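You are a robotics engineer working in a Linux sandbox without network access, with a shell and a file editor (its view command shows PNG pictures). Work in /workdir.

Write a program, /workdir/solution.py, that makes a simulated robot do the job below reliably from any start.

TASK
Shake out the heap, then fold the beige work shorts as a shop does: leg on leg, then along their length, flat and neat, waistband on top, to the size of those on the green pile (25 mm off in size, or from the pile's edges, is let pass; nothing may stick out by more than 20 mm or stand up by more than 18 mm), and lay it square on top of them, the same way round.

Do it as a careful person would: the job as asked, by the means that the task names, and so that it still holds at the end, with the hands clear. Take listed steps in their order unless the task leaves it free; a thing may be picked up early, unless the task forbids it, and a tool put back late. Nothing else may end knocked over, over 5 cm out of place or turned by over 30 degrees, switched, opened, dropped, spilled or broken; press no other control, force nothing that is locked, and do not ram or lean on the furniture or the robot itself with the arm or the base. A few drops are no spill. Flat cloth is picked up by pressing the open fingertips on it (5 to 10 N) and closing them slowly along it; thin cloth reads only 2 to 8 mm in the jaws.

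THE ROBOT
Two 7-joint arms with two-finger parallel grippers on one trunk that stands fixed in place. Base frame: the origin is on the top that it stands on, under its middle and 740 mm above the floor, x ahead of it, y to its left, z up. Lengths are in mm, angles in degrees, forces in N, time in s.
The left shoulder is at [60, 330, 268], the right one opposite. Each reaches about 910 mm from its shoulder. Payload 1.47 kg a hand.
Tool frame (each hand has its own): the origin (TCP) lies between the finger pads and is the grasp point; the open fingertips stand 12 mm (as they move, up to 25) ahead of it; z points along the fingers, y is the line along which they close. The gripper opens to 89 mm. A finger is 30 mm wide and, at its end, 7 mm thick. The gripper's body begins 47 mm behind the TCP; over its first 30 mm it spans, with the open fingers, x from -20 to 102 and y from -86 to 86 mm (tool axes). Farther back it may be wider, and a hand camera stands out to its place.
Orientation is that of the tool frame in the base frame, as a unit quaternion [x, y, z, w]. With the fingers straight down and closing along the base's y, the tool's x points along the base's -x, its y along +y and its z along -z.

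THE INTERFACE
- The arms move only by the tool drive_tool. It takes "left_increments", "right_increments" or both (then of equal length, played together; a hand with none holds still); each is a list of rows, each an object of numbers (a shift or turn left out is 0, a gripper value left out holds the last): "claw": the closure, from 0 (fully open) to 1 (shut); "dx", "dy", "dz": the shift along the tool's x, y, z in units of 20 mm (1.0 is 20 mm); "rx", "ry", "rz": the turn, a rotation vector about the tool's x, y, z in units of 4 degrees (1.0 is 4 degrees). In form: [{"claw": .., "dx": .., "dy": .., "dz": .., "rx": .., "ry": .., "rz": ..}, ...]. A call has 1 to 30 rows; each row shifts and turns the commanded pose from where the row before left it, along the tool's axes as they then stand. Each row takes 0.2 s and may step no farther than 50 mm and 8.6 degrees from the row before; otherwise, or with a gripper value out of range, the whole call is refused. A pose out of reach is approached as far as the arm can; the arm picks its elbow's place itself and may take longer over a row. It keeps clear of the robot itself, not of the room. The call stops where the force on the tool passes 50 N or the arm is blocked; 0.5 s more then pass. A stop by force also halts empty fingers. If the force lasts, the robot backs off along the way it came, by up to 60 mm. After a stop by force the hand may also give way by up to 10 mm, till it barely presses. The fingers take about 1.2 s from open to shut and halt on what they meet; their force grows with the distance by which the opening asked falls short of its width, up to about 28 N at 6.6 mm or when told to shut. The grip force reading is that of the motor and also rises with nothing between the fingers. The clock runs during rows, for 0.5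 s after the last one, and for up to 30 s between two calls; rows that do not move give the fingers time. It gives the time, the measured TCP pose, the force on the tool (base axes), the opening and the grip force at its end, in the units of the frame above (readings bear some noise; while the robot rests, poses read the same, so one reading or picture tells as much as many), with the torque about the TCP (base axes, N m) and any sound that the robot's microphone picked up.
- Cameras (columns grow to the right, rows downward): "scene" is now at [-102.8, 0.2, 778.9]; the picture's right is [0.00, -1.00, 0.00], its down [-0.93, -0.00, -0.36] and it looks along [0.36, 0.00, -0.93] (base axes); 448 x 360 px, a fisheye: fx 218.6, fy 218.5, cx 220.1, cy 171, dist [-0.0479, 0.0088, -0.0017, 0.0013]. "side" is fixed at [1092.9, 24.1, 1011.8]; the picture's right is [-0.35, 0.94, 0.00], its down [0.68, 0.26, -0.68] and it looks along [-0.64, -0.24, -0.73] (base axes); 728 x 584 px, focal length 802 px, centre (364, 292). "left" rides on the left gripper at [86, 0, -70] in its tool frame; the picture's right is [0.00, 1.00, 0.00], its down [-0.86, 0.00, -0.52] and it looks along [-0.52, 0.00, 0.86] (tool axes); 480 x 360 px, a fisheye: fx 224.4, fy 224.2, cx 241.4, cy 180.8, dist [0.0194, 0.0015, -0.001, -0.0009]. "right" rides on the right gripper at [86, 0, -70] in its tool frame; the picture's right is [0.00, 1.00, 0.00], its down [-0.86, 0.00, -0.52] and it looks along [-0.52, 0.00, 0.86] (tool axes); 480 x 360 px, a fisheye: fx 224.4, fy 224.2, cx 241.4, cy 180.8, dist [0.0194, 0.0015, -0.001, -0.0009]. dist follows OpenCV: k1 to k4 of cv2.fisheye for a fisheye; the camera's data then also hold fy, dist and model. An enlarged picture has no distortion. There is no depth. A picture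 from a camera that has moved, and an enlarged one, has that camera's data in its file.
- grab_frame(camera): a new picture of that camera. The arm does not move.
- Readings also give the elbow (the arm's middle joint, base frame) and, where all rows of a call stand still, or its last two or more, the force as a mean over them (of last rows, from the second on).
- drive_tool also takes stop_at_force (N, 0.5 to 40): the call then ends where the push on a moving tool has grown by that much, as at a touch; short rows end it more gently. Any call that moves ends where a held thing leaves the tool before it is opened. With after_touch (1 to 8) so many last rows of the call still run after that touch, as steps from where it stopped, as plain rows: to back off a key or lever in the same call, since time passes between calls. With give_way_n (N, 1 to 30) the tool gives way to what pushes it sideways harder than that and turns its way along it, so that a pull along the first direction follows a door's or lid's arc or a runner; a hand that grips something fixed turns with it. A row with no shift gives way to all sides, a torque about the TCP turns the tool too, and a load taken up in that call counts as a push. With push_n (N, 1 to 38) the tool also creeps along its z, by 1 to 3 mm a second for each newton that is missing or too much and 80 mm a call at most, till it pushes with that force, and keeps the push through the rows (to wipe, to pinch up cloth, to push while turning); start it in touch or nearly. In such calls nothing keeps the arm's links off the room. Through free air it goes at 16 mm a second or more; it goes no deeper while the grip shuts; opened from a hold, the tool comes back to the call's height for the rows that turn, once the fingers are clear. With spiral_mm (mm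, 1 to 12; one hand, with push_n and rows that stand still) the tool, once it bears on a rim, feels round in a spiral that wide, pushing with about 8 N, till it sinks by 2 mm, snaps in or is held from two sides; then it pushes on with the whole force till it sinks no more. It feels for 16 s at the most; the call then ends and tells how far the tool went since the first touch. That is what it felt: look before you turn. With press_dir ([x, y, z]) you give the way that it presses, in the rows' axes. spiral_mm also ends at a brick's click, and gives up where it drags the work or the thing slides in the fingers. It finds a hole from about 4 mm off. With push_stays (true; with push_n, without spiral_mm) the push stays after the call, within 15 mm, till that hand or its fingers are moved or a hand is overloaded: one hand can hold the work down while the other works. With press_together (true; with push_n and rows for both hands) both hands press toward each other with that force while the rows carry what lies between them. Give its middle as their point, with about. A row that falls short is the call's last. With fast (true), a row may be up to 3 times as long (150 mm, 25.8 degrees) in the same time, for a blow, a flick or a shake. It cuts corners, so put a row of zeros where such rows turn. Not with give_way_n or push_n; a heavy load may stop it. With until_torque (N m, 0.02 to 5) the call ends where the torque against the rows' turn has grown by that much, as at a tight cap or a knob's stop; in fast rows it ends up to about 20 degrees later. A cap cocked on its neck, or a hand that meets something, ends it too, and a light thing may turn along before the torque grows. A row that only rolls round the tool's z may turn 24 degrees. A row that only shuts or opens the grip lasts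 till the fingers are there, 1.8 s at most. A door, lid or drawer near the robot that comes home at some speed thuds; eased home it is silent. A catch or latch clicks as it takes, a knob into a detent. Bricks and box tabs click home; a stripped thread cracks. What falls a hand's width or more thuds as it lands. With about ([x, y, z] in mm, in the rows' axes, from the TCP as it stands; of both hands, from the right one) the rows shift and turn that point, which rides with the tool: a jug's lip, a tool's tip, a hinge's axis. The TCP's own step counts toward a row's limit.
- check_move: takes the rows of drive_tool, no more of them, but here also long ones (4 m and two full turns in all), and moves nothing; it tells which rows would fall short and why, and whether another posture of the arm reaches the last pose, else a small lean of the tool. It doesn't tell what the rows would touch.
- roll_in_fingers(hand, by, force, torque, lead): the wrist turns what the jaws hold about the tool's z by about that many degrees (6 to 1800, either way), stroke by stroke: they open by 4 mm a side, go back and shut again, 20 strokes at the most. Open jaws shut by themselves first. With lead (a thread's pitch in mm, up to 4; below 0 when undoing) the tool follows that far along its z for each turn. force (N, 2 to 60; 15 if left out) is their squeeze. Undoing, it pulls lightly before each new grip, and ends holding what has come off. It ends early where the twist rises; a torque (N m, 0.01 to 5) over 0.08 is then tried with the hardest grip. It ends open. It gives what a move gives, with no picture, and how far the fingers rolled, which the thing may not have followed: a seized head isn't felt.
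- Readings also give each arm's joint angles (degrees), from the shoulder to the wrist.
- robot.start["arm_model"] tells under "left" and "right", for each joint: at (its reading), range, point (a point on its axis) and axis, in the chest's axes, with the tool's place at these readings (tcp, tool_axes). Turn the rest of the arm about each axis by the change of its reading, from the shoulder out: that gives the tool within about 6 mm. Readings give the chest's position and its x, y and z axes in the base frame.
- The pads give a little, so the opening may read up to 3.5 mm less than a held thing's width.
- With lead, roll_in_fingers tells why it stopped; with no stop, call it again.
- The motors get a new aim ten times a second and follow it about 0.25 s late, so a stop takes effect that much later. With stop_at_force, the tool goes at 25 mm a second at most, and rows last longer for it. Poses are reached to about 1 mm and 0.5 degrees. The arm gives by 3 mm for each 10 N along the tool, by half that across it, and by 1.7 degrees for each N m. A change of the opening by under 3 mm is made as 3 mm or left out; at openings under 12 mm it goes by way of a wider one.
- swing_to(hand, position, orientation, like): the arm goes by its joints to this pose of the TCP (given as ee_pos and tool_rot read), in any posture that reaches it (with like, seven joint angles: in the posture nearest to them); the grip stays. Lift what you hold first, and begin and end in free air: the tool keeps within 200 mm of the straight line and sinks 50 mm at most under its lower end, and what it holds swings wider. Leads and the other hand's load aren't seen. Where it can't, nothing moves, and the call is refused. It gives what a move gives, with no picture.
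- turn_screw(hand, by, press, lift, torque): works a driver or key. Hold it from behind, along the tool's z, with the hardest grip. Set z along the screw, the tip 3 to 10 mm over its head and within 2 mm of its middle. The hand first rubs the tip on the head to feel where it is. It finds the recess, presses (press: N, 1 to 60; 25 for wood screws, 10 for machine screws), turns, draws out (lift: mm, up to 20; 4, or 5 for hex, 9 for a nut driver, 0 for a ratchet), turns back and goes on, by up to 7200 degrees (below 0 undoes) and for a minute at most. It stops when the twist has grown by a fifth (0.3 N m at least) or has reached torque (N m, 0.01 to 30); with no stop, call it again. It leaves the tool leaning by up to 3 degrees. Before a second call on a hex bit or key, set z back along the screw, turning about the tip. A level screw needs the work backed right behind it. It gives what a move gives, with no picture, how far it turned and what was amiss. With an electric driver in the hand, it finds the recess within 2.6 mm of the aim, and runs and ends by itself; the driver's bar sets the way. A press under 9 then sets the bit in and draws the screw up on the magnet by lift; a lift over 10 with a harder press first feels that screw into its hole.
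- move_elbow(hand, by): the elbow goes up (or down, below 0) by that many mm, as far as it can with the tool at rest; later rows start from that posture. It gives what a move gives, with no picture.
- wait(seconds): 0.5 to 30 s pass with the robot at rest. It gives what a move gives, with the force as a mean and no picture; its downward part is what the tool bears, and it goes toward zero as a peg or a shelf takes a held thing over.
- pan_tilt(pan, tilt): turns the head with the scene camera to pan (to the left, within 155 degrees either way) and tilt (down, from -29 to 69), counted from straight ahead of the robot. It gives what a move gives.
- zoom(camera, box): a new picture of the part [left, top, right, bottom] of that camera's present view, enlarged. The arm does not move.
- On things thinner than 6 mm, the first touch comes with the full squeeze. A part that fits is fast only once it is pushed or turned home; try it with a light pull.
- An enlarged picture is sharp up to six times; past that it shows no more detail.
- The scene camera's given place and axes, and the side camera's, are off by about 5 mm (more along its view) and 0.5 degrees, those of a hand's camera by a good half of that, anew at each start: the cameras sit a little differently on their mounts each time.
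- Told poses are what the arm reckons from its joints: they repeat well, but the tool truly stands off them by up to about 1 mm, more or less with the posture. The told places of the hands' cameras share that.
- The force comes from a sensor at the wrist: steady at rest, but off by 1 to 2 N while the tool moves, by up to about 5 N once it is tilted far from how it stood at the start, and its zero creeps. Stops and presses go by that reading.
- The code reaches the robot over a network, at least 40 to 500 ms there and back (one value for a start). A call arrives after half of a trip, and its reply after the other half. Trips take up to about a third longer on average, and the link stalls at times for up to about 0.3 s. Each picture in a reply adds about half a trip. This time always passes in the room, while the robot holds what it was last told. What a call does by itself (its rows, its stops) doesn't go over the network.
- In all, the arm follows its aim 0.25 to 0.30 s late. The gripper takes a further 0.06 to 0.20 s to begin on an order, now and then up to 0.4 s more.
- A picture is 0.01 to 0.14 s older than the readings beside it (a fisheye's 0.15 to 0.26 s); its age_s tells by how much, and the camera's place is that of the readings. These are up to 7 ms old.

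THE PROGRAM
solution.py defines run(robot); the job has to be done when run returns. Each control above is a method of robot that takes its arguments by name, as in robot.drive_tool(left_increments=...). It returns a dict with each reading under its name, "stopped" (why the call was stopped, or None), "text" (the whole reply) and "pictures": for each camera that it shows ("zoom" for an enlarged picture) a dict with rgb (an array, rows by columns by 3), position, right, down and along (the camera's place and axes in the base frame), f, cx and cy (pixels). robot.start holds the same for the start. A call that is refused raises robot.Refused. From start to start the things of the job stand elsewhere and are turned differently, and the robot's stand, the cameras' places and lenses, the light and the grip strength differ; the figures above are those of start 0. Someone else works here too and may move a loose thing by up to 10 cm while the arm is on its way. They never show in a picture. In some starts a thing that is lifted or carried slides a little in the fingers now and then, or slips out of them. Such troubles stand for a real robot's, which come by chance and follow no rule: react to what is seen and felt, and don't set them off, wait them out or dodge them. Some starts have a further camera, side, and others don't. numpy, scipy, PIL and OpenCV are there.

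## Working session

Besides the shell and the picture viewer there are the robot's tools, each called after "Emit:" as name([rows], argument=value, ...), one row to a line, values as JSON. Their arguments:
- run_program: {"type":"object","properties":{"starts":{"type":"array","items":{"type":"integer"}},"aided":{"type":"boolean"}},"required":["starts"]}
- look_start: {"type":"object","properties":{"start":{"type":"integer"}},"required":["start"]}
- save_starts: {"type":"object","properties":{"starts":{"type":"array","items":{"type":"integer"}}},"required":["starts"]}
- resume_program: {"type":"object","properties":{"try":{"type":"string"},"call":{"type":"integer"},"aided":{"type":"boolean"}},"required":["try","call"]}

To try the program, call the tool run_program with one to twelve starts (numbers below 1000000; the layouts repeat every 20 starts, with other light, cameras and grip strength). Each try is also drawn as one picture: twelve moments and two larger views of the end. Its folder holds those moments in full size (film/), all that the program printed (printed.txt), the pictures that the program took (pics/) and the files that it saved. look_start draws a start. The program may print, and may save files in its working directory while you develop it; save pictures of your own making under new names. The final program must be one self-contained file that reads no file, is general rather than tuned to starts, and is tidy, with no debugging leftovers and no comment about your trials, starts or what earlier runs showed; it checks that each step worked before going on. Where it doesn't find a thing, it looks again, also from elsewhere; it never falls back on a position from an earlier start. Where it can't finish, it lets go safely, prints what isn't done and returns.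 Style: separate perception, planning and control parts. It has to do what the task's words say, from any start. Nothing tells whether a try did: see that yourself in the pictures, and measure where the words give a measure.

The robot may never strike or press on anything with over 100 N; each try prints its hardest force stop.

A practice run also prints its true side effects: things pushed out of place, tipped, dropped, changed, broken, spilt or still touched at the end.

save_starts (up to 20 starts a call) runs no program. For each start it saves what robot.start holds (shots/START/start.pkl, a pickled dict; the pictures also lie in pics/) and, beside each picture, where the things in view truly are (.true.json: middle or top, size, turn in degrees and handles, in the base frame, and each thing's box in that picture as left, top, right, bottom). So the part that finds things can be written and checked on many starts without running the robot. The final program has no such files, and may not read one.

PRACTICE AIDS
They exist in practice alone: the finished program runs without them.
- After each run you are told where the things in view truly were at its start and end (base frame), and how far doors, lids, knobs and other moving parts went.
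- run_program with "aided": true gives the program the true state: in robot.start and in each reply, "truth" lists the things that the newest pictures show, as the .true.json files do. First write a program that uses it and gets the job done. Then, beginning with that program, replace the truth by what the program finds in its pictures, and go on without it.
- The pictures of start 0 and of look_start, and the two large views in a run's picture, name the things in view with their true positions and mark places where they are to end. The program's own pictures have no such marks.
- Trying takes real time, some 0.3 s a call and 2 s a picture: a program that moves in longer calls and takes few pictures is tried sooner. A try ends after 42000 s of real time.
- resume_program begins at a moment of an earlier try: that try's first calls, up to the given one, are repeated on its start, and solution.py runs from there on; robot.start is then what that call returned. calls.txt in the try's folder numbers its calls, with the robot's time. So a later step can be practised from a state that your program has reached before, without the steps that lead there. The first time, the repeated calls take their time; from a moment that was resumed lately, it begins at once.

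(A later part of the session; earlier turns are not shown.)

```bash
cd /workdir/runs; for s in 42 52 57 58; do echo "=== $s"; grep -v "^t=\|own \|pair_room" 034_start$s/log.txt | cut -c1-230 | head -60; done
```

```text
=== 42
VARY {}
VIEW 1 survey t=8 B[ 228 -302] w10 a92 -[ 320 -406] w5 a124 -[ 438 -349] w18 a123 -[ 469 -218] w2 a117 -[ 431 -174] w1 a99 A[ 238 -153] w0 a128 -[ 200 -221] w11 a116
pile [256.1 264.5] 3.0 [ -0.7  -0.8 276.1 304.5]
first right [ 238.2 -299.1] 103.77446624948988 13.774466249489896 merit 10.129917 ease -104.71511495187168 35.0
confirm left [ 227.5 -301.8] [0.7 1.5] 25
VIEW 2 survey t=46 -[ 168 -190] w2 a96 -[ 265 -235] w1 a131 -[ 386 -253] w0 a128 -[ 419 -209] w2 a104 -[ 406 -169] w5 a130 h[ 443 -124] w1 a128 A[416  -1] w1 a125 -[349  35] w8 a112 B[288  38] w17 a107 -[ 182 -113] w5 a127
first right [286.5  26.7] -6.428297355754552 -96.42829735575455 merit 25.129917 ease 35.0 35.0
confirm right [287.7  37.6] [ 0.5 -1.9] 25
trail right
VIEW 3 survey t=88 -[528 159] w3 a142 -[505 191] w2 a137 h[465 218] w1 a133 h[431 223] w1 a91 A[ 272 -104] w27 a105
far ends [-143.4 -153.8 -160.1 -103.9    5.5] anchor {'right': np.float64(4.890316005933045)}
second left [ 281.8 -108.6] -114.28571746648196 left
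confirm left [ 271.8 -104.1] [2.4 5.8] 25
span 363.57690834667306
VIEW 4 survey t=147 B[ 213 -228] w21 a114 A[222 136] w15 a79
lay [222.4 135.6] [ 212.8 -227.8] 363.47846058681137 [217.4 -52.1] -1.5247782632181668 8.585089 513.792462485439
F1
confirm right [ 541.8 -328.8] [-0.2 -1.3] 20
confirm left [ 212.8 -227.8] [0.3 3.1] 25
pile [256.  264.5] 3.0 [ -0.6  -0.7 275.9 304.5]
VIEW 5 half t=203
half right [ 9.  9.  8.  7.  6.  6.  5.  5.  5.  5.  4.  4. 11. 17. 20.] left [  7.  -8. -17. -23. -23. -28. -32. -33. -45. -56. -57. -57. -68. -87. -97.] near -4.964706212549752
SETBACK the legs do not lie on each other
VIEW 6 survey t=207 -[235 -43] w12 a132 -[491 -55] w0 a122 -[544 125] w0 a129 -[411 157] w0 a140 A[219 142] w23 a110
first left [226.3 133.9] -140.95482289687487 -50.95482289687486 merit 7.7833919022948095 ease 7.005744678228147 35.0
SETBACK the shorts are not where they were
VIEW 7 survey t=226 -[236 -42] w23 a125 -[489 -55] w0 a125 -[535 216] w0 a126 A[219 142] w19 a108
first right [242.5 -32.8] 143.18319463158196 53.183194631582026 merit -6.796561361803356 ease 35.0 35.0
confirm right [235.9 -41.7] [-5.4  8.6] 25
trail right
VIEW 8 survey t=265 -[533  51] w1 a113 -[505  83] w3 a97 -[378   5] w3 a132 -[358 -22] w1 a105
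far ends [-68.5 -66.9 -25.    0.1] anchor {'right': np.float64(-6.796561361803356)}
second left [369.4 -22.1] -89.38057413216299 left
confirm left [358.4 -22.2] [0.  3.9] 25
make_room right 14.850558554077566 47.981749155990485
span 398.0
VIEW 9 survey t=322 -[ 200 -264] w6 a91 h[483 175] w4 a96 -[219 158] w1 a110 A[201 -88] w15 a66
lay [218.8 157.6] [ 200.  -264.4] 422.42182683009713 [210.1 -41.4] -3.045330407738831 41.67241 427.1195145708708
middle seam None
first left [209.  -95.7] -132.2563210098476 -42.25632100984761 merit 15.191659 ease -20.555767844506207 35.0
confirm right [200.8 -88.3] [ 2.3 -5.6] 25
VIEW 10 survey t=351 -[ 190 -205] w8 a110 h[479 186] w2 a87 -[221 154] w0 a106 A[265 -38] w16 a130
first left [271.2 -46.7] -146.42797469436192 -56.42797469436191 merit 30.191658 ease 35.0 35.0
confirm left [265.2 -37.5] [ 8.1 -5.2] 20
trail left
VIEW 11 survey t=396 h[ 506 -340] w4 a89 h[496 -87] w5 a96 B[210 -16] w15 a98
far ends [-136.6  -21.8  -16.2] anchor {'left': np.float64(-19.495857048685707)}
VIEW 12 survey t=408 B[209 -16] w16 a95 h[ 506 -341] w3 a87 h[497 -88] w3 a95 A[275 226] w13 a98
first right [219.8 -15.1] 95.63022431814738 5.630224318147388 merit 16.311594 ease 35.0 35.0
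confirm right [208.8 -16.2] [  7.8 -10.3] 25
trail right
VIEW 13 survey t=453 -[561  -8] w3 a101 h[533 172] w4 a92
far ends [ -35.5 -111.9] anchor {'right': np.float32(16.311594)}
VIEW 14 survey t=468 B[ 361 -353] w45 a120 -[559  -3] w3 a98 h[533 178] w6 a90 -[455 227] w0 a141
first right [ 366.5 -343.2] 150.25805019067207 60.25805019067206 merit 6.155797 ease 35.0 -19.09350391480656
confirm right [ 361.1 -352.8] [14.6 -2. ] 25
trail right
VIEW 15 survey t=508 -[538 -14] w1 a72 -[532  10] w1 a77 -[537 108] w2 a85 -[530 142] w0 a141 h[519 225] w4 a40 -[486 222] w2 a102 -[466 219] w1 a86 -[423 200] w1 a101 -[ 274 -153] w39 a124
far ends [ -31.4  -41.5  -85.4 -139.5 -136.2 -134.2 -132.3  -92.2  -35.7] anchor {'right': np.float64(5.293674220880376)}
VIEW 16 survey t=526 B[ 366 -354] w22 a102 -[ 412 -335] w7 a140 -[551 -20] w0 a100 h[522 216] w3 a103 -[ 273 -148] w34 a123
=== 52
VARY {}
VIEW 1 survey t=7 -[ 250 -243] w13 a116 B[ 296 -314] w9 a93 -[ 411 -388] w0 a126 -[ 512 -306] w7 a126 -[ 509 -172] w0 a117 -[ 463 -140] w1 a100 A[ 269 -166] w1 a124
pile [264.3 296.2] -1.0 [ -0.7  -0.8 274.5 301.8]
first right [ 306.  -308.6] 118.65344596814305 28.653445968143075 merit 8.587727 ease -3.9699949766627896 35.0
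confirm left [ 296.3 -313.8] [5.6 8.7] 25
VIEW 2 survey t=54 -[ 217 -204] w1 a90 -[ 321 -232] w1 a131 -[ 445 -226] w2 a128 -[ 468 -178] w2 a102 -[ 445 -145] w1 a135 h[478 -93] w1 a134 A[428  24] w0 a124 -[357  46] w15 a115 B[296  32] w16 a117 -[ 220 -124] w1 a125
first right [295.4  20.7] -1.6667374811361242 -91.66673748113611 merit 23.587727 ease 35.0 35.0
confirm right [295.7  31.7] [-1.2  3. ] 25
trail right
VIEW 3 survey t=95 h[540  34] w2 a99 -[427 245] w1 a98 h[386 247] w5 a103
far ends [ -52.2 -144.3 -112.8] anchor {'right': np.float64(-5.460976441788546)}
VIEW 4 survey t=110 -[ 278 -241] w31 a119 B[ 361 -366] w9 a128 h[538  27] w1 a95 -[423 236] w0 a104 h[388 240] w1 a89
first left [ 288.3 -239. ] -77.4375159232032 12.562484076796794 merit 5.52592636150996 ease 35.0 -6.540917030958816
confirm left [ 277.6 -241.4] [6.  9.1] 25
trail left
VIEW 5 survey t=151 h[ 440 -265] w0 a120 -[ 486 -194] w1 a113 -[ 545 -160] w1 a82
far ends [-112.1  -80.   -71.6] anchor {'left': np.float64(5.52592636150996)}
VIEW 6 survey t=162 h[ 441 -267] w0 a119 -[ 485 -195] w1 a116 -[ 544 -160] w2 a83 -[297 211] w12 a111 -[215 153] w2 a137
first right [ 535.2 -153.5] -129.25312323405709 140.74687676594291 merit 2.1874604 ease 35.0 35.0
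confirm right [ 543.7 -160.5] [ 6.3 16.7] 25
trail right
VIEW 7 survey t=214 -[296  -4] w1 a120 -[562  50] w12 a123 B[556  81] w34 a118 -[484 162] w1 a125 h[378 241] w0 a111
far ends [ -14.7  -66.9  -47.7 -126.4 -118. ] anchor {'right': np.float32(2.1874604)}
second left [306.1  -0.1] -71.50730730130041 left
confirm left [295.7  -3.6] [1.3 6. ] 25
make_room right 9.335075652908131 51.912539619230586
span 398.0
VIEW 8 survey t=270 -[ 201 -229] w3 a121 h[ 260 -253] w1 a119 -[552  48] w3 a107 B[557 171] w3 a89 h[460 218] w1 a105 -[428 274] w1 a95 -[197 162] w1 a104 -[ 169 -169] w1 a132
lay [196.8 161.9] [ 200.5 -229.1] 391.074055014451 [197.3 -21.7] 6.5425698353761845 123.032845 380.4515413969922
middle seam None
first left [549.8 162.8] 138.69446933283268 -131.30553066716732 merit 2.988502 ease 35.0 21.022619915897273
confirm left [557.1 171.1] [6.2 7.6] 25
trail left
VIEW 9 survey t=318 -[ 376 -275] w2 a97 -[ 494 -160] w9 a115 -[498 -72] w2 a108 -[251 -75] w0 a140
far ends [-64.9 -56.7 -30.3 -35.1] anchor {'left': np.float32(2.988502)}
VIEW 10 survey t=329 -[ 376 -276] w2 a99 -[ 494 -162] w6 a116 -[497 -73] w1 a109 -[283 210] w1 a67
first right [288.9 200.5] 34.31684749993832 -55.68315250006168 merit -0.505749 ease 35.0 15.847579405509528
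confirm right [282.7 209.6] [0.8 3.9] 25
trail right
make_room right 14.803943075175539 43.606718611219094
VIEW 11 survey t=372 h[517 221] w3 a85 -[460 211] w1 a138 -[368 131] w5 a109 -[320 -27] w2 a112
far ends [-134.4 -131.4  -57.4   -6.2] anchor {'right': np.float32(1.156272)}
second left [329.8 -31.9] -115.43638583503673 left
confirm left [319.9 -27.2] [2.1 1.6] 25
make_room right -3.264401142166662 51.63656925295774
span 342.6504635757742
VIEW 12 survey t=428 -[ 187 -191] w7 a99 A[534 -92] w33 a102 -[286 265] w2 a85
lay [286.1 264.7] [ 187.  -190.9] 466.2203826164984 [236.8  38.9] -7.77991622350406 57.496933 344.9492852075997
middle seam None
first right [523.5 -89. ] -108.03866569000925 161.96133430999078 merit 23.31600470361292 ease 35.0 35.0
confirm right [533.9 -92.4] [ 4.5 11.2] 25
trail right
VIEW 13 survey t=482 -[565  68] w1 a117 h[556 199] w0 a98 -[464 211] w1 a133 -[383  94] w2 a115 -[315 -48] w3 a110
far ends [ -84.8 -133.6 -126.9  -46.4   -3.7] anchor {'right': np.float64(23.31600470361292)}
second left [323.8 -54.5] -125.84428729674886 left
confirm left [314.8 -48. ] [-0.4 -1.6] 25
make_room right 4.170374256081232 34.77690146814494
span 341.48766846073875
VIEW 14 survey t=530 -[ 211 -211] w4 a113 B[196 166] w2 a129
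lay [196.4 166.1] [ 211.1 -211.2] 377.60472309600925 [203.6 -18.6] 1.7188926754723752 8.752577 488.2456122913568
=== 57
VARY {}
VIEW 1 survey t=8 B[ 224 -194] w9 a94 -[ 300 -304] w0 a121 -[ 426 -271] w18 a114 -[ 476 -153] w3 a116 -[ 446 -105] w4 a99 h[408 -81] w3 a125 A[260 -50] w1 a119 -[ 211 -112] w12 a117
pile [235.7 299.8] 2.0 [ -0.5  -0.8 275.1 303.7]
first right [ 235.1 -193.9] 92.63510345937112 2.635103459371091 merit 8.770409 ease -29.919954863144245 22.25548905773539
confirm left [ 224.1 -194.4] [3.3 3.3] 25
VIEW 2 survey t=54 -[ 220 -200] w3 a92 -[ 324 -225] w0 a120 -[ 449 -198] w2 a116 -[ 463 -146] w1 a102 -[ 445 -121] w12 a120 A[407  40] w0 a123 -[335  52] w5 a111 B[295  29] w7 a116 -[ 218 -122] w1 a142
first right [296.9  17.7] 8.025320080354305 -81.9746799196457 merit 23.770409 ease 35.0 35.0
confirm right [295.3  28.6] [1.2 2.1] 25
trail right
VIEW 3 survey t=97 -[444 224] w8 a71 -[431 217] w7 a45 -[326 199] w2 a99 A[305 -95] w37 a107
far ends [-124.4 -122.   -92.9    3.9] anchor {'right': np.float64(-13.243003790942424)}
second left [ 314.8 -100.4] -119.15885018508635 left
confirm left [305.2 -95.1] [-1.7 -2.5] 25
make_room right 12.344672475756056 39.44325848755024
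span 334.1458795458658
VIEW 4 survey t=151 B[ 209 -197] w18 a98 A[202 155] w23 a115
lay [201.9 155.1] [ 208.9 -196.7] 351.8857867830651 [205.4 -16.8] 0.6374979823625608 5.780185 510.2953176874813
confirm right [ 208.9 -196.7] [12.5  0.1] 25
confirm left [201.9 155.1] [  1.2 -14.6] 25
span 346.6514592698702
VIEW 5 survey t=204 B[ 190 -180] w27 a134 A[212 172] w14 a83
lay [211.6 172.4] [ 190.1 -179.7] 352.7331668472659 [200.2 -13.6] -3.5011404603066154 8.453344 510.50147966606585
confirm right [ 190.1 -179.7] [4.4 7.8] 25
confirm left [211.6 172.4] [13.6  4.2] 25
MISS [('left', Bite(opening=32.0, inset=11.0, sweep=0.0, tilt=0.0, thickness=1.0, turn=0.0), array(0.))]
confirm left [225.2 176.7] [-14.5  -1.2] 25
MISS [('left', Bite(opening=32.0, inset=10.0, sweep=10.0, tilt=5.0, thickness=1.0, turn=0.0), array(0.))]
confirm left [210.7 175.5] [ 1.2 -3.8] 25
MISS [('left', Bite(opening=36.0, inset=24.0, sweep=0.0, tilt=0.0, thickness=1.0, turn=0.0), array(0.))]
SETBACK the cloth does not come up between the fingers
VIEW 6 survey t=298 A[211 170] w14 a96
first left [218.  161.4] -139.64190069476518 -49.64190069476518 merit 13.49318918693794 ease -27.93589431961758 35.0
confirm right [210.9 169.8] [1.6 4.5] 25
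VIEW 7 survey t=334 -[222  30] w15 a115 -[206   4] w14 a121
first left [229.3  21.5] -138.72931893199743 -48.729318931997426 merit -5.060359605765186 ease 35.0 35.0
confirm left [222.1  29.8] [-3.6 -0.9] 25
trail left
VIEW 8 survey t=372 h[ 439 -275] w3 a89 -[ 482 -189] w4 a133 -[ 527 -134] w1 a110
far ends [-71.6 -92.  -60.8] anchor {'left': np.float64(-5.060359605765186)}
VIEW 9 survey t=382 h[ 440 -276] w2 a90 -[ 482 -190] w3 a129 -[ 527 -135] w1 a112 -[300 227] w18 a83 -[273 213] w9 a90 -[195 128] w17 a103
first left [280.6 204.9] -133.85854239934937 -43.85854239934936 merit 9.178665 ease 0.9296318295350581 35.0
confirm right [272.7 212.5] [ 6.6 -3.5] 20
VIEW 10 survey t=412 A[250 -58] w9 a97 h[ 436 -275] w3 a91 -[ 481 -188] w2 a133 -[ 507 -137] w2 a134 -[ 536 -117] w0 a112 -[308 106] w0 a107 -[223 100] w8 a135
first left [259.2 -51.2] -54.96226482403597 35.037735175964045 merit 7.573875114548969 ease 35.0 35.0
confirm left [250.2 -57.5] [3.5 5.9] 25
MISS [('left', Bite(opening=32.0, inset=11.0, sweep=0.0, tilt=0.0, thickness=1.0, turn=0.0), array(0.))]
confirm left [253.7 -51.7] [5.3 5. ] 25
trail left
VIEW 11 survey t=481 -[266  -9] w0 a124 -[ 397 -252] w3 a97 -[ 506 -253] w4 a93
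far ends [-50.4 -53.8 -97.8] anchor {'left': np.float64(7.573875114548969)}
VIEW 12 survey t=491 -[ 398 -252] w1 a97 -[ 507 -253] w4 a93 B[393 157] w3 a104 -[308 211] w12 a66 -[275 182] w10 a96 -[255   1] w4 a68
first left [284.8 177. ] -118.72279537381858 -28.722795373818585 merit 8.565134431448897 ease 28.027739235963335 35.0
confirm left [275.2 182.3] [-3.5 -5.5] 25
trail left
VIEW 13 survey t=529 -[ 368 -257] w7 a105 -[ 482 -200] w6 a32 -[ 499 -142] w1 a101 -[454  -3] w3 a134 -[454  93] w1 a104
far ends [-51.3 -65.2 -51.8 -61.8 -69.7] anchor {'left': np.float64(8.565134431448897)}
VIEW 14 survey t=541 -[ 368 -257] w8 a103 -[ 482 -200] w5 a28 -[ 499 -141] w1 a101 -[455  -6] w4 a142 -[454  93] w1 a107 -[327 237] w27 a80 -[281 218] w15 a117 -[259 183] w13 a139
first left [323.3 226.8] -198.71066750431464 -108.71066750431467 merit 26.767395 ease 35.0 35.0
confirm left [326.8 237.2] [-14.6  -0.9] 25
trail left
=== 58
VARY {}
VIEW 1 survey t=8 -[ 301 -396] w3 a120 -[ 424 -400] w13 a120 -[ 508 -293] w12 a117 -[ 495 -237] w1 a97 h[ 451 -178] w1 a127 A[ 338 -125] w0 a135 -[ 270 -169] w12 a115 B[ 257 -252] w12 a97
pile [264.8 275.3] 5.5 [ -0.7  -1.6 275.1 302.9]
first right [ 267.4 -255. ] 76.37000842128583 -13.629991578714158 merit 9.733394964943415 ease -37.035736704100316 35.0
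confirm left [ 256.7 -252.4] [-2.7  3.6] 25
VIEW 2 survey t=63 -[ 178 -168] w4 a94 -[ 262 -236] w1 a108 -[ 382 -264] w1 a126 -[ 420 -225] w6 a105 -[ 410 -176] w1 a131 h[ 456 -128] w4 a118 A[425  -6] w5 a131 -[358  32] w22 a116 B[299  36] w18 a112 -[ 190 -115] w0 a127
first right [297.   24.7] -9.681833975089944 -99.68183397508993 merit 24.733394964943415 ease 35.0 35.0
confirm right [298.8  35.5] [ 0.2 -0.8] 25
trail right
VIEW 3 survey t=120 -[ 311 -199] w10 a118 h[431 217] w2 a101 -[311 149] w2 a95 A[ 306 -114] w14 a110
far ends [ -67.2 -100.1  -67.4  -17.2] anchor {'right': np.float64(0.797032182975741)}
VIEW 4 survey t=140 -[ 312 -196] w11 a119 B[ 381 -361] w6 a111 -[ 420 -354] w1 a136 -[433 218] w1 a98 -[313 151] w3 a97 A[ 308 -113] w19 a108
first left [ 316.5 -119. ] -125.66498816151235 -35.664988161512355 merit 6.536407685318991 ease 35.0 35.0
confirm left [ 307.5 -112.6] [-0.8  1.2] 25
trail left
VIEW 5 survey t=190 h[ 459 -364] w1 a112 -[ 503 -332] w2 a107 -[ 547 -161] w3 a104 -[ 487 -116] w6 a113 -[509 -58] w13 a119 -[196   4] w14 a99
far ends [-154.4 -139.2  -70.7  -38.5  -23.9  -21. ] anchor {'left': np.float64(6.536407685318991)}
VIEW 6 survey t=206 h[ 459 -364] w1 a112 -[ 504 -332] w3 a110 -[ 547 -162] w2 a102 -[ 487 -117] w6 a113 -[509 -57] w16 a120 A[294 224] w12 a78 -[197   5] w16 a100
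first right [207.2   2.6] 75.61745755411886 -14.382542445881134 merit 11.330900915121987 ease 35.0 35.0
confirm right [196.6   5.4] [-2.7 -4.9] 25
trail right
VIEW 7 survey t=252 h[506 192] w1 a83 -[ 255 -180] w15 a125
far ends [-122.8  -49.2] anchor {'right': np.float64(11.330900915121987)}
VIEW 8 survey t=269 -[ 373 -346] w28 a139 -[ 469 -311] w5 a133 h[507 194] w1 a83 -[ 257 -178] w19 a120
first right [ 379.7 -337. ] 142.93618100391785 52.93618100391785 merit 3.6654504575609934 ease 35.0 -10.055868794370305
confirm right [ 373.1 -345.8] [19.6 -6.1] 25
trail right
VIEW 9 survey t=312 -[512  77] w1 a83 -[489 102] w1 a97 h[387 199] w2 a97
far ends [-69.1 -77.6 -90. ] anchor {'right': np.float64(-15.44595212832374)}
VIEW 10 survey t=331 -[ 342 -356] w24 a97 -[514  79] w1 a80 -[490 104] w0 a98 h[388 202] w1 a101
first right [ 346.9 -346.5] 152.88483457961547 62.88483457961548 merit 21.991572831199733 ease 35.0 -18.33587590766166
confirm right [ 341.9 -356.2] [1.5 1.1] 25
trail right
VIEW 11 survey t=376 A[ 255 -174] w23 a116 -[546 108] w1 a102 h[507 202] w1 a102
far ends [ -33.1  -89.3 -128.1] anchor {'right': np.float64(21.991572831199733)}
VIEW 12 survey t=395 -[ 375 -355] w9 a121 -[547 113] w1 a97 h[508 206] w0 a99 A[ 257 -171] w20 a117
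first right [ 381.  -345.9] 145.48793546306962 55.48793546306963 merit 8.995786415599866 ease 35.0 -21.106903970278935
confirm right [ 374.8 -355. ] [-0.7  0.9] 25
trail right
VIEW 13 survey t=440 -[ 260 -208] w26 a118 -[547  26] w3 a145 -[534  51] w1 a130 -[543 112] w2 a83 h[488 196] w1 a102
far ends [ -47.1  -89.3  -86.1  -89.6 -124.2] anchor {'right': np.float64(-16.33181574909152)}
VIEW 14 survey t=460 -[ 377 -356] w13 a116 -[ 408 -363] w2 a132 -[549  27] w1 a145 -[536  54] w0 a123 -[544 115] w1 a79 h[490 198] w0 a102 -[ 262 -206] w26 a119
first left [ 273.1 -204.6] -83.92509956570211 6.074900434297901 merit 2.0286975332923447 ease 35.0 -3.785909254446736
confirm left [ 262.2 -205.8] [-1.1  8.6] 25
trail left
SETBACK the left hand has lost the shorts
VIEW 15 survey t=501 -[ 442 -246] w16 a108 -[495   8] w1 a105 -[453  35] w6 a131 -[364  42] w10 a109 -[276  -3] w7 a118
first left [ 442.9 -234.5] -2.744282019528214 87.25571798047177 merit 3.4852317829998896 ease 35.0 35.0
confirm left [ 442.4 -245.5] [-2.2 -2.7] 25
trail left
VIEW 16 survey t=561 h[235  36] w1 a99 -[282 -54] w0 a106 -[ 303 -141] w1 a127 -[ 368 -255] w1 a89 -[ 545 -182] w0 a80
far ends [-49.4  -9.3 -21.7 -54.1 -82.3] anchor {'left': np.float64(3.4852317829998896)}
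second right [293.1 -54.7] 86.11664823892215 right
confirm right [282.2 -54. ] [-4.   1.7] 25
span 373.98465264301944
VIEW 17 survey t=622 -[ 205 -219] w1 a88 h[ 425 -321] w2 a89 -[540 -95] w5 a130 -[557  56] w0 a95 -[515  77] w1 a129 -[429 226] w1 a89 -[211 146] w0 a117 -[204 118] w1 a126
OUT OF BUDGET
```

```bash
cd /workdir/runs; for s in 49 43 51 40; do echo "=== $s"; grep -v "^t=\|own \|pair_room\|^confirm\|^trail" 034_start$s/log.txt | cut -c1-190 | sed 's/\(\.[0-9]\)[0-9]*/\1/g; s/np.float[0-9]*//g' | head -24; done; tail -qn4 034_start*/log.txt | grep "^t=" | cut -c1-20
```

```text
=== 49
VARY {'F2': 'left'}
VIEW 1 survey t=8 B[ 272 -240] w7 a90 -[ 371 -335] w4 a123 -[ 486 -279] w8 a115 -[ 512 -152] w1 a121 -[ 475 -109] w2 a99 -[432 -94] w3 a123 A[278 -92] w1 a124 -[ 242 -163] w6 a118
pile [216.5 329. ] -3.5 [ -0.6  -1.4 274.  302.6]
first right [ 282.7 -237.5] 104.0 14.0 merit 7.4 ease -13.5 35.0
VIEW 2 survey t=54 -[ 242 -215] w2 a94 -[ 349 -230] w0 a121 -[ 471 -200] w1 a120 -[ 483 -146] w1 a105 -[ 460 -119] w6 a131 h[473 -94] w7 a131 A[411  43] w1 a123 -[338  53] w18 a111 B[288  34
first right [291.1  23.8] 15.5 -74.4 merit 22.4 ease 35.0 35.0
VIEW 3 survey t=96 -[544   0] w0 a125 -[542  59] w2 a128 h[435 276] w0 a78 -[343 228] w1 a116 A[305 -39] w1 a107
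far ends [ -58.8  -86.1 -159.  -116.5   -1.8] anchor {'right': (15.8)}
second left [313.5 -46. ] -128.2 left
MISS [('left', Bite(opening=32.0, inset=11.0, sweep=0.0, tilt=0.0, thickness=1.0, turn=0.0), array(0.))]
make_room right 10.6 30.6
span 338.4
VIEW 4 survey t=180 B[ 202 -188] w34 a120 A[200 168] w22 a95
lay [199.7 167.7] [ 202.4 -188.2] 355.9 [201.3 -22.2] 1.4 7.0 512.5
F1
pile [216.3 328.4] -3.5 [ -0.7  -1.1 274.1 302.5]
VIEW 5 half t=239
half right [ 6.  5.  4.  5.  5.  5.  4.  4.  3.  4.  5.  7. 10. 17. 17. 18.] left [-0. -1.  0.  1.  1. -1. -2. -2. -4. -4. -4. -3. -2. -2. -2. -2.] near -4.7
F2 [array([425.1, -11.4]), array([419. , 234.4])]
span 215.2
DROP F2 left
SETBACK the left hand has lost the shorts
make_room right -1.5 45.6
VIEW 6 survey t=313 -[ 352 -345] w4 a120 -[ 554 -250] w41 a110 -[ 552 -219] w15 a115 A[452 -93] w18 a123 h[334  -6] w4 a83 -[257 -94] w2 a118
=== 43
VARY {'F1': 'right'}
VIEW 1 survey t=8 B[ 270 -261] w10 a90 -[ 345 -390] w2 a120 -[ 467 -366] w14 a122 -[ 527 -243] w1 a118 -[ 502 -192] w1 a97 A[ 321 -119] w1 a130 -[ 264 -177] w10 a117
pile [250.9 257.8] 3.0 [ -0.4  -0.9 272.5 299.7]
first right [ 281.2 -261.5] 88.8 -1.1 merit 9.7 ease -25.2 35.0
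VIEW 2 survey t=54 -[ 193 -174] w10 a93 -[ 286 -236] w1 a108 -[ 410 -252] w1 a127 -[ 443 -210] w2 a107 -[ 430 -162] w2 a132 h[ 469 -114] w1 a126 A[429   8] w0 a124 -[358  40] w17 a115 B[299 
first right [298.1  26.5] -6.8 -96.8 merit 24.7 ease 35.0 35.0
VIEW 3 survey t=103 h[426 213] w2 a89 -[310 148] w1 a89 A[ 300 -133] w23 a107
far ends [-98.4 -67.6 -17.8] anchor {'right': (-7.5)}
VIEW 4 survey t=118 -[ 344 -307] w2 a123 -[ 371 -364] w9 a102 h[429 216] w1 a87 -[311 149] w1 a90 A[ 302 -133] w16 a112
first right [426.6 205.5] -12.2 -102.2 merit 1.4 ease 35.0 35.0
make_room right 11.5 8.7
VIEW 5 survey t=168 -[ 509 -237] w3 a102 h[570 166] w4 a93 -[495 192] w2 a107 -[369 118] w2 a108 -[326 122] w14 a105 A[299 106] w12 a110 -[296  65] w3 a103
far ends [ -80.8 -116.7 -124.   -53.4  -47.6  -47.3  -27.4] anchor {'right': (1.4)}
VIEW 6 survey t=184 h[ 362 -358] w3 a108 -[ 514 -241] w1 a101 -[498 195] w2 a109 -[370 119] w1 a108 -[329 123] w11 a105 A[300 108] w15 a110 -[297  66] w0 a102
first left [325.9 112.8] -194.5 -104.5 merit 1.1 ease 35.0 35.0
VIEW 7 survey t=224 -[279 -61] w26 a82 -[340 -70] w1 a136 -[ 343 -148] w1 a122 -[ 470 -201] w1 a84 h[ 533 -221] w5 a99
far ends [  3.8 -33.9 -16.2 -38.8 -84.6] anchor {'left': (1.1)}
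second right [286.3 -52.9] 135.2 right
span 342.8
VIEW 8 survey t=273 -[ 235 -233] w9 a139 -[241 143] w6 a116
lay [241.2 142.7] [ 234.7 -233.3] 376.0 [237.8 -53.3] -1.4 13.7 422.9
middle seam [ 37. -46.]
seam right [242.   89.6] 178.5 35.0
make_room right -7.2 44.1
=== 51
VARY {'spread': 'right'}
VIEW 1 survey t=8 -[ 313 -291] w1 a118 -[ 453 -294] w18 a112 -[ 522 -187] w1 a115 -[ 503 -134] w1 a99 -[ 472 -103] w4 a124 A[330 -41] w0 a124 -[270 -92] w20 a118 B[ 267 -175] w11 a96
pile [278.2 269.1] -1.0 [ -0.8  -0.8 276.8 304.9]
first right [ 277.7 -176.5] 83.2 -6.7 merit 9.7 ease 24.0 35.0
VIEW 2 survey t=72 -[ 521 -264] w0 a132 -[561  43] w9 a115 h[526 232] w2 a96 -[414 215] w1 a84 A[311 -69] w19 a103
far ends [-115.9  -60.2 -145.5 -100.6    9.7] anchor {'right': (9.7)}
second left [320.  -75.1] -123.0 left
make_room right 7.9 29.0
span 351.5
DROP spread right
SETBACK the right hand has lost the shorts
VIEW 3 survey t=144 -[ 392 -307] w1 a73 -[ 541 -269] w1 a103 -[ 549 -159] w0 a123 -[218 -13] w29 a107
far ends [ -81.2 -117.3  -91.2  -11.2] anchor {'left': (11.9)}
second right [229.1 -14.2] 86.4 right
SETBACK the left arm fell short
VIEW 4 survey t=204 A[ 291 -186] w26 a107 -[565 127] w2 a78 -[421 141] w5 a115
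far ends [-37.8 -99.7 -71.2] anchor {'right': (16.7)}
VIEW 5 survey t=224 A[ 293 -190] w31 a110 -[ 369 -341] w15 a131 -[ 407 -362] w3 a121 -[567 120] w1 a82 -[424 134] w0 a119
first left [ 303.9 -187.8] -75.7 14.2 merit 15.4 ease 35.0 35.0
VIEW 6 survey t=269 -[218 -21] w11 a133 h[ 585 -339] w2 a101 -[589 -97] w7 a90
far ends [ -43.3 -156.6  -52.8] anchor {'left': (15.4)}
VIEW 7 survey t=284 -[219 -22] w10 a134 h[ 585 -339] w2 a99 -[589 -97] w6 a90 -[344 196] w0 a134 A[283 209] w2 a101
first left [ 581.5 -104.9] 137.6 -132.3 merit 6.3 ease 35.0 35.0
VIEW 8 survey t=348 -[ 280 -194] w2 a100 -[ 329 -219] w2 a127 h[ 417 -224] w1 a92 -[ 468 -230] w0 a134 A[ 543 -214] w16 a105 -[494  86] w0 a131 -[517 116] w1 a84
=== 40
VARY {'hang': 1}
VIEW 1 survey t=8 B[ 302 -200] w12 a97 -[ 365 -305] w3 a100 -[ 506 -287] w23 a116 -[ 555 -170] w18 a116 -[ 528 -121] w6 a97 -[492 -94] w2 a125 A[345 -56] w0 a127 -[ 292 -117] w9 a117
pile [316.  331.7] 1.5 [ -0.6  -1.4 274.3 302. ]
first right [ 312.6 -199.8] 91.3 1.3 merit 9.7 ease 35.0 35.0
DROP hang right
SETBACK the right hand has lost the shorts
VIEW 2 survey t=58 -[313 -98] w0 a132 -[ 354 -187] w3 a87 -[ 429 -255] w8 a127 -[ 549 -170] w0 a114 -[508  -9] w6 a111 -[431  30] w12 a137 -[376   8] w24 a123 B[348  -4] w2 a121 -[316 -19] w
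first left [ 358.5 -177.6] -26.5 63.4 merit 3.0 ease 35.0 35.0
MISS [('left', Bite(opening=32.0, inset=11.0, sweep=0.0, tilt=0.0, thickness=1.0, turn=0.0), array(0.))]
VIEW 3 survey t=126 -[ 338 -144] w1 a93 -[ 428 -257] w0 a135 B[465 128] w32 a114
far ends [  0.3 -92.1 -38.6] anchor {'left': (3.0)}
second right [ 348.  -140.2] 111.0 right
span 388.5
VIEW 4 survey t=184 -[ 209 -241] w1 a124 -[ 474 -254] w1 a124 -[ 488 -220] w3 a126 -[201 165] w18 a91
lay [201.2 164.7] [ 208.5 -240.9] 405.6 [204.8 -46.1] 0.0 23.4 418.2
middle seam None
first left [210.9 159.6] -117.3 -27.3 merit -0.4 ease -30.9 35.0
VIEW 5 survey t=223 -[ 208 -240] w2 a127 -[ 475 -254] w1 a124 -[ 488 -222] w1 a132 -[393 124] w7 a125 -[199 -33] w0 a120
first left [400.3 116.1] -139.5 -49.5 merit -22.2 ease 35.0 35.0
VIEW 6 survey t=264 -[312 -95] w10 a111 -[ 363 -159] w11 a130 -[ 473 -231] w3 a119 -[525 -15] w1 a122
far ends [ -1.3 -25.8 -69.7 -45.4] anchor {'left': (-22.2)}
second right [320.2 -87.8] 132.1 right
span 333.9
VIEW 7 survey t=311 -[ 184 -192] w5 a113 -[ 213 -220] w1 a123 -[ 534 -301] w8 a101 h[574 178] w0 a89 -[187 167] w6 a104
t=631.7 r=12277 driv
t=663.2 r=11606 driv
t=648.3 r=11577 driv
t=621.1 r=9817 drive
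t=649.0 r=11784 driv
t=643.3 r=12235 driv
t=667.2 r=11742 driv
t=631.5 r=11324 driv
t=669.4 r=12496 driv
t=630.4 r=11511 driv
t=668.4 r=12531 driv
t=622.1 r=9891 drive
```

```bash
cd /workdir/runs; for s in 44 45 47 48; do echo "=== $s"; grep -v "^t=\|own \|pair_room\|^confirm\|^trail" 034_start$s/log.txt | cut -c1-190 | sed 's/\(\.[0-9]\)[0-9]*/\1/g; s/np.float[0-9]*//g' | head -26; done
```

```text
=== 44
VARY {'hang': 1}
VIEW 1 survey t=8 B[ 407 -284] w11 a96 -[ 477 -385] w3 a89 -[ 509 -404] w3 a117 -[ 624 -367] w9 a118 -[ 659 -236] w23 a116 -[ 631 -191] w5 a96 -[ 594 -167] w5 a124 A[ 442 -136] w1 a132 -[ 39
pile [343.2 330.5] 5.5 [ -0.6  -0.9 274.7 303.2]
first right [ 418.4 -283.6] 94.1 4.1 merit 10.6 ease 35.0 30.0
DROP hang right
SETBACK the right hand has lost the shorts
VIEW 2 survey t=68 -[ 329 -164] w18 a86 -[ 391 -249] w2 a128 -[ 548 -110] w2 a128 -[568 -71] w0 a83 h[430  27] w14 a108 A[368  -7] w2 a115 -[317 -39] w5 a116
first right [ 335.8 -155.5] 141.1 51.1 merit 17.8 ease 35.0 35.0
VIEW 3 survey t=120 -[611  55] w1 a134 h[567 133] w0 a125 -[423 105] w0 a125 B[ 310 -206] w37 a122
far ends [-107.7 -125.4  -65.1  -64.8] anchor {'right': (17.8)}
VIEW 4 survey t=140 -[ 382 -357] w22 a91 -[608  57] w0 a146 h[565 136] w0 a124 -[420 107] w0 a132 B[ 306 -202] w36 a118
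first right [ 386. -347.] 160.0 70.0 merit 22.4 ease 35.0 -37.7
VIEW 5 survey t=194 -[597  80] w2 a108 -[408 129] w1 a111
far ends [-87.9 -61.4] anchor {'right': (22.4)}
VIEW 6 survey t=213 -[ 375 -353] w21 a93 -[594  85] w1 a108 -[528 164] w4 a108 -[406 131] w0 a116
first right [ 375.8 -342.5] 174.9 84.9 merit 9.2 ease 35.0 -45.3
VIEW 7 survey t=261 -[594  87] w2 a106 -[513 170] w7 a133 -[409 127] w1 a119 B[ 287 -207] w36 a126
far ends [ -87.2 -131.3  -69.6  -63.4] anchor {'right': (20.6)}
VIEW 8 survey t=281 -[ 381 -352] w28 a91 -[594  88] w2 a105 -[407 130] w0 a146 B[ 283 -203] w38 a120
first right [ 379.1 -340.7] -171.3 98.6 merit 28.3 ease 35.0 -45.9
VIEW 9 survey t=338 -[608  88] w1 a100 -[531 168] w4 a133 -[405 111] w2 a108 B[ 302 -198] w22 a123
far ends [ -93.  -138.1  -48.3  -65.7] anchor {'right': (28.3)}
VIEW 10 survey t=358 -[ 364 -346] w7 a93 -[605  91] w0 a118 -[526 172] w4 a132 -[403 114] w0 a128 B[ 300 -195] w20 a123
first right [ 367.7 -335.3] 161.6 71.6 merit 12.1 ease 35.0 -18.7
VIEW 11 survey t=405 -[610  63] w0 a129 -[502 160] w5 a126
far ends [-108.1  -97.4] anchor {'right': (6.7)}
=== 45
VARY {'hang': 1}
VIEW 1 survey t=7 -[ 407 -353] w1 a88 -[ 438 -379] w1 a131 -[ 555 -380] w8 a113 -[ 630 -273] w22 a112 -[ 618 -221] w6 a94 -[ 592 -184] w4 a119 A[ 456 -105] w1 a128 -[ 388 -149] w12 a113 B[ 3
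pile [343.7 308.2] -1.0 [ -0.6  -0.9 276.3 304.9]
first right [ 385.7 -236.5] 76.2 -13.7 merit 10.4 ease 35.0 35.0
DROP hang right
SETBACK the right hand has lost the shorts
VIEW 2 survey t=54 -[ 366 -201] w15 a85 -[ 428 -238] w3 a132 -[ 540 -162] w1 a109 -[502   9] w10 a103 -[ 303 -126] w9 a126
first right [ 367.5 -189.6] 174.7 84.7 merit 15.1 ease 35.0 35.0
SETBACK the right hand has lost the shorts
VIEW 3 survey t=93 -[360  55] w3 a103 -[387 -23] w5 a136 -[424 -64] w8 a113 -[518  10] w6 a77 -[584  -7] w4 a83 -[611  20] w1 a118 -[637  63] w0 a133 -[636 128] w3 a79 -[397 191] w2 a100 -[3
first left [378.5 115.6] -112.8 -22.8 merit 6.6 ease 35.0 35.0
VIEW 4 survey t=137 h[ 484 -236] w1 a104 -[ 499 -187] w0 a133 -[ 507 -187] w2 a110 h[ 617 -168] w2 a91
far ends [-61.4 -71.1 -49.4 -95.4] anchor {'left': (6.6)}
VIEW 5 survey t=147 h[ 484 -237] w4 a99 -[ 498 -187] w1 a134 -[ 507 -186] w3 a113 h[ 617 -168] w2 a90 -[331 241] w8 a130 -[292 212] w7 a116
first right [ 609.8 -159.8] -140.8 129.1 merit 2.1 ease 35.0 -41.1
VIEW 6 survey t=194 -[632  88] w4 a124 A[612 237] w14 a87 h[414 210] w1 a101
far ends [-110.4 -140.6  -95.2] anchor {'right': (2.1)}
VIEW 7 survey t=208 h[ 378 -348] w1 a92 -[ 416 -360] w3 a120 -[635  91] w3 a127 A[613 240] w9 a89 -[548 249] w7 a71 h[416 210] w1 a126 -[ 352 -197] w4 a91
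first right [605.9 231.9] -43.0 -133.0 merit 8.8 ease -118.9 35.0
VIEW 8 survey t=241 -[ 353 -196] w1 a93 h[ 380 -342] w4 a95 -[ 418 -354] w2 a117 -[360 181] w1 a106 -[249  91] w1 a73
first left [ 388.  -335.3] -49.7 40.2 merit 3.3 ease 5.6 30.7
VIEW 9 survey t=285 -[ 353 -173] w19 a92 B[ 377 -198] w22 a121 -[ 548 -255] w2 a95 -[ 578 -248] w4 a101 -[ 617 -224] w18 a93 A[ 635 -185] w20 a86
far ends [  -2.2  -31.   -82.3 -112.2  -91.8  -80.8] anchor {'left': (3.3)}
second right [ 363.3 -170.7] 104.6 right
make_room right 5.3 35.5
span 398.0
=== 47
VARY {'roll': 60}
VIEW 1 survey t=8 -[ 312 -261] w14 a116 B[ 361 -330] w12 a93 -[ 487 -403] w0 a121 -[ 583 -316] w14 a124 -[ 570 -180] w13 a116 -[ 521 -148] w3 a97 h[ 445 -137] w3 a122 A[ 328 -181] w1 a128
pile [337.  224.6] 1.5 [ -0.6  -1.1 277.7 305.8]
first right [ 370.6 -324.1] 120.6 30.6 merit 11.9 ease 35.0 22.5
VIEW 2 survey t=60 -[ 322 -181] w21 a127 -[579  20] w3 a138 -[548 145] w3 a122 -[434 170] w1 a109 A[ 318 -105] w19 a109
far ends [ -63.7  -86.2 -121.4  -83.2  -10.2] anchor {'right': (11.9)}
second left [ 327.7 -110.6] -120.9 left
span 362.4
VIEW 3 survey t=114 B[ 244 -265] w29 a102 A[247 103] w28 a79
lay [246.8 102.6] [ 243.9 -265.2] 367.7 [245.2 -85.3] -0.9 5.1 522.5
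ROLL 60
seam left [ 267.4 -214.7] -180.9 12.0
VIEW 4 survey t=154 -[319 -59] w1 a136 -[ 361 -128] w2 a130 -[ 548 -196] w5 a101 -[ 602 -112] w3 a113 -[597 -39] w2 a103
far ends [-57.8 -24.2 -64.1 -62.3 -32.2] anchor {'left': 25}
VIEW 5 survey t=164 -[319 -59] w4 a134 -[ 360 -128] w1 a134 -[ 548 -196] w4 a100 -[ 602 -112] w5 a111 -[597 -39] w2 a102 -[309 180] w4 a134 -[268 169] w35 a104
first left [277.2 162.7] -124.1 -34.1 merit 20.9 ease 28.0 35.0
VIEW 6 survey t=209 -[ 333 -180] w20 a99 -[ 569 -218] w7 a102 h[ 607 -175] w2 a113 -[630 -95] w2 a92
far ends [  9.9 -76.5 -87.7 -60.2] anchor {'left': (20.9)}
second right [ 337.4 -169.7] 159.1 right
span 363.3
VIEW 7 survey t=262 -[ 240 -259] w26 a97 -[243 110] w13 a74
lay [243.3 110.2] [ 240.  -259.1] 369.2 [241.7 -68.5] -0.5 8.9 402.1
middle seam [ 53.7 -63.9]
seam right [272.4  56.4] 179.4 35.0
make_room right -3.8 47.4
VIEW 8 survey t=304 -[555  33] w2 a97 -[536  54] w2 a125 h[502  80] w4 a107 h[472  76] w2 a90 -[434  25] w3 a127 -[386 -64] w2 a135 -[ 337 -107] w1 a100
=== 48
VARY {'roll': 110}
VIEW 1 survey t=8 B[ 369 -233] w11 a97 -[ 442 -329] w0 a88 -[ 474 -342] w0 a130 -[ 582 -299] w13 a114 -[ 615 -173] w19 a116 -[ 583 -130] w4 a95 -[ 546 -108] w3 a124 A[394 -87] w1 a129 -[ 349
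pile [369.  255.4] 1.5 [ -0.8  -1.2 273.2 301.1]
first right [ 379.5 -231.9] 97.5 7.5 merit 8.6 ease 35.0 35.0
VIEW 2 survey t=57 h[487 185] w7 a100 -[415 143] w2 a118 -[381 102] w1 a90 A[361 -81] w35 a106
far ends [-86.2 -75.8 -42.5   5.8] anchor {'right': (8.6)}
second left [369.  -88.6] -134.9 left
make_room right 12.8 34.6
span 337.4
VIEW 3 survey t=111 B[ 239 -233] w11 a133 A[233 123] w22 a93
lay [232.8 123.1] [ 239.3 -232.6] 355.7 [236.1 -58.7] 0.5 6.0 511.6
ROLL 110
seam right [ 259.5 -137.5] 180.5 35.0
VIEW 4 survey t=147 -[ 598 -113] w1 a128 h[632  51] w3 a93 A[ 328 -181] w28 a100
far ends [-51.1 -79.  -40.4] anchor {'right': 25}
VIEW 5 survey t=161 -[ 367 -352] w22 a84 -[ 477 -321] w0 a132 -[ 599 -114] w1 a127 h[632  49] w1 a92 A[ 330 -184] w28 a99
first left [ 341.3 -184.4] -92.5 -2.5 merit 23.8 ease 35.0 35.0
VIEW 6 survey t=205 h[ 565 -206] w0 a91 h[ 554 -176] w1 a110 -[ 593 -145] w1 a121
far ends [-89.4 -78.5 -89. ] anchor {'left': (23.8)}
VIEW 7 survey t=215 h[ 565 -205] w1 a90 h[ 555 -177] w1 a109 -[ 593 -145] w1 a122 -[467 153] w0 a135 A[287 200] w9 a85
first left [290.6 189.7] -158.8 -68.8 merit 9.9 ease 23.4 35.0
VIEW 8 survey t=253 -[ 525 -328] w1 a127 -[ 570 -139] w2 a113 -[251 -19] w34 a124
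far ends [-126.6  -72.8  -36.3] anchor {'left': (9.4)}
VIEW 9 survey t=263 -[251 -19] w34 a123 -[ 524 -328] w0 a127 -[ 569 -139] w1 a117 A[280 205] w16 a101
first left [285.6 195.3] -150.5 -60.5 merit 2.7 ease 16.3 35.0
VIEW 10 survey t=301 -[250 -24] w31 a134 -[ 509 -302] w0 a123 -[ 539 -292] w1 a139 h[ 567 -170] w1 a96 h[ 554 -153] w0 a131 -[ 601 -133] w1 a97
```

```bash
cd /workdir; python3 dev/v.py 4 .55 runs/034_start{42,52,57,58}/view02.png runs/034_start{42,52,57,58}/view03.png runs/034_start{49,43}/view03.png runs/034_start{51,47}/view02.png
```

```text
(no output)
```

View /workdir/tmp/m.png

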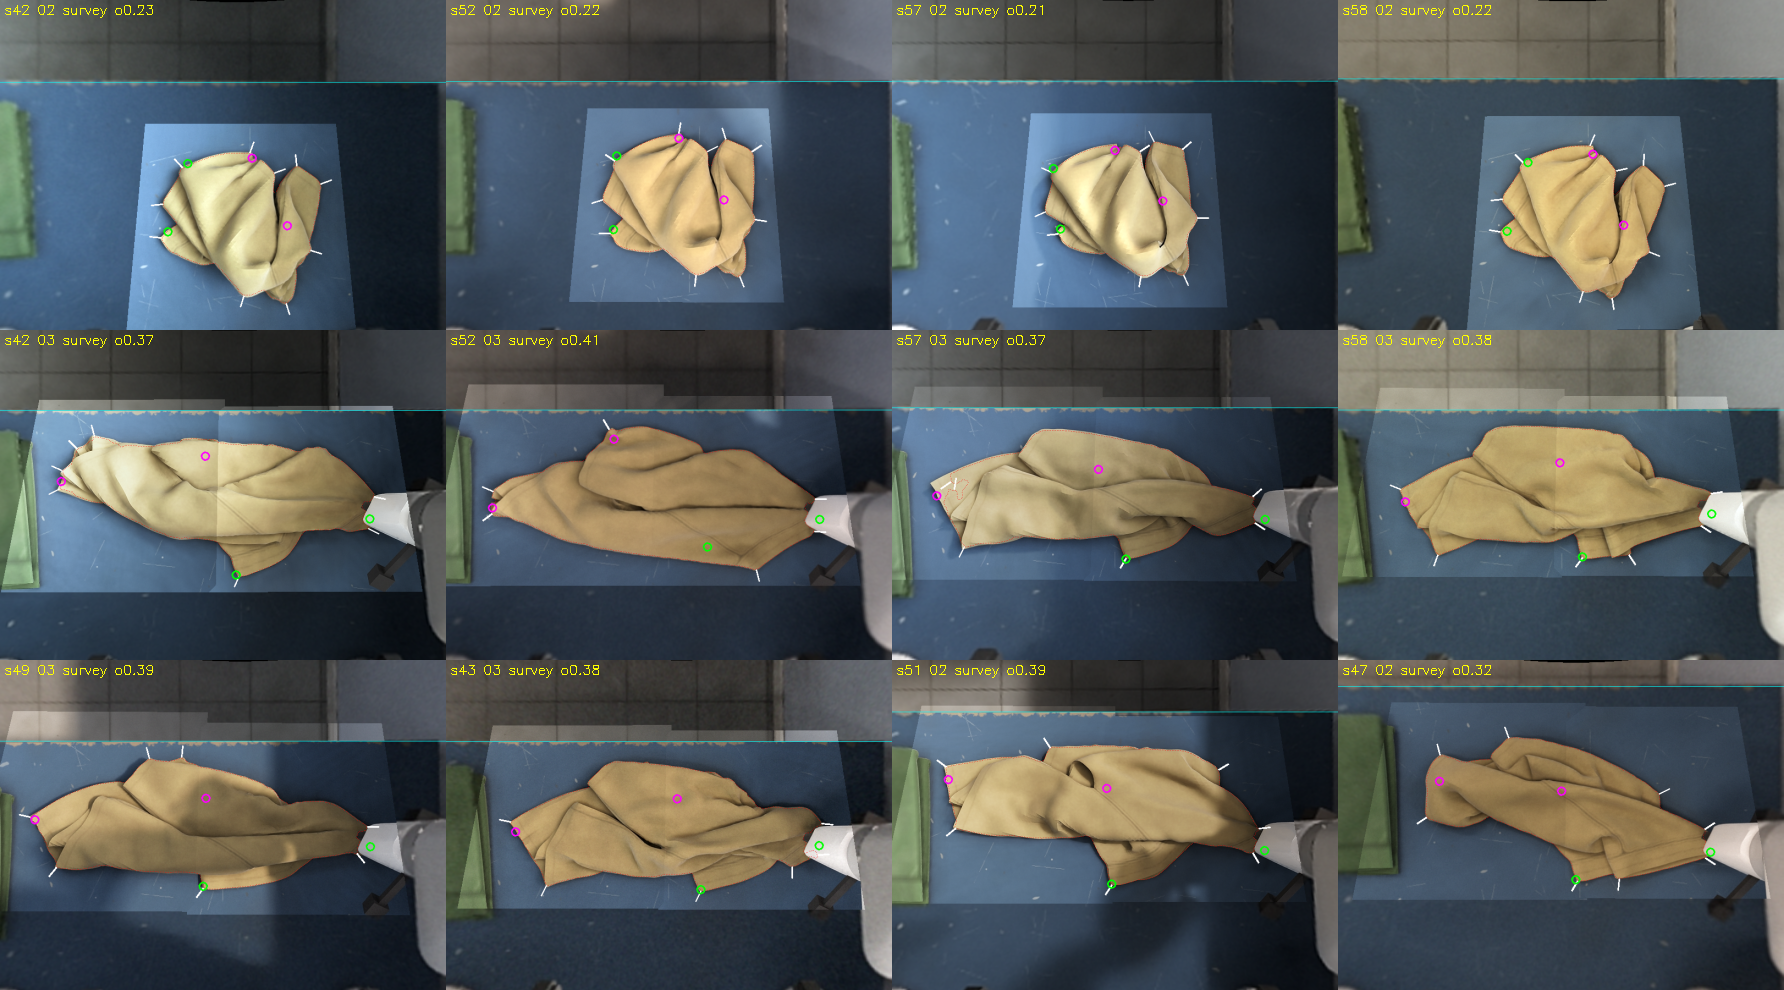

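```bash
cd /workdir; python3 dev/v.py 4 .55 runs/034_start42/view{11,13,15}.png runs/034_start52/view13.png runs/034_start57/view{08,11}.png runs/034_start58/view05.png runs/034_start51/view{03,04,06}.png runs/034_start48/view{06,08}.png
```

```text
(no output)
```

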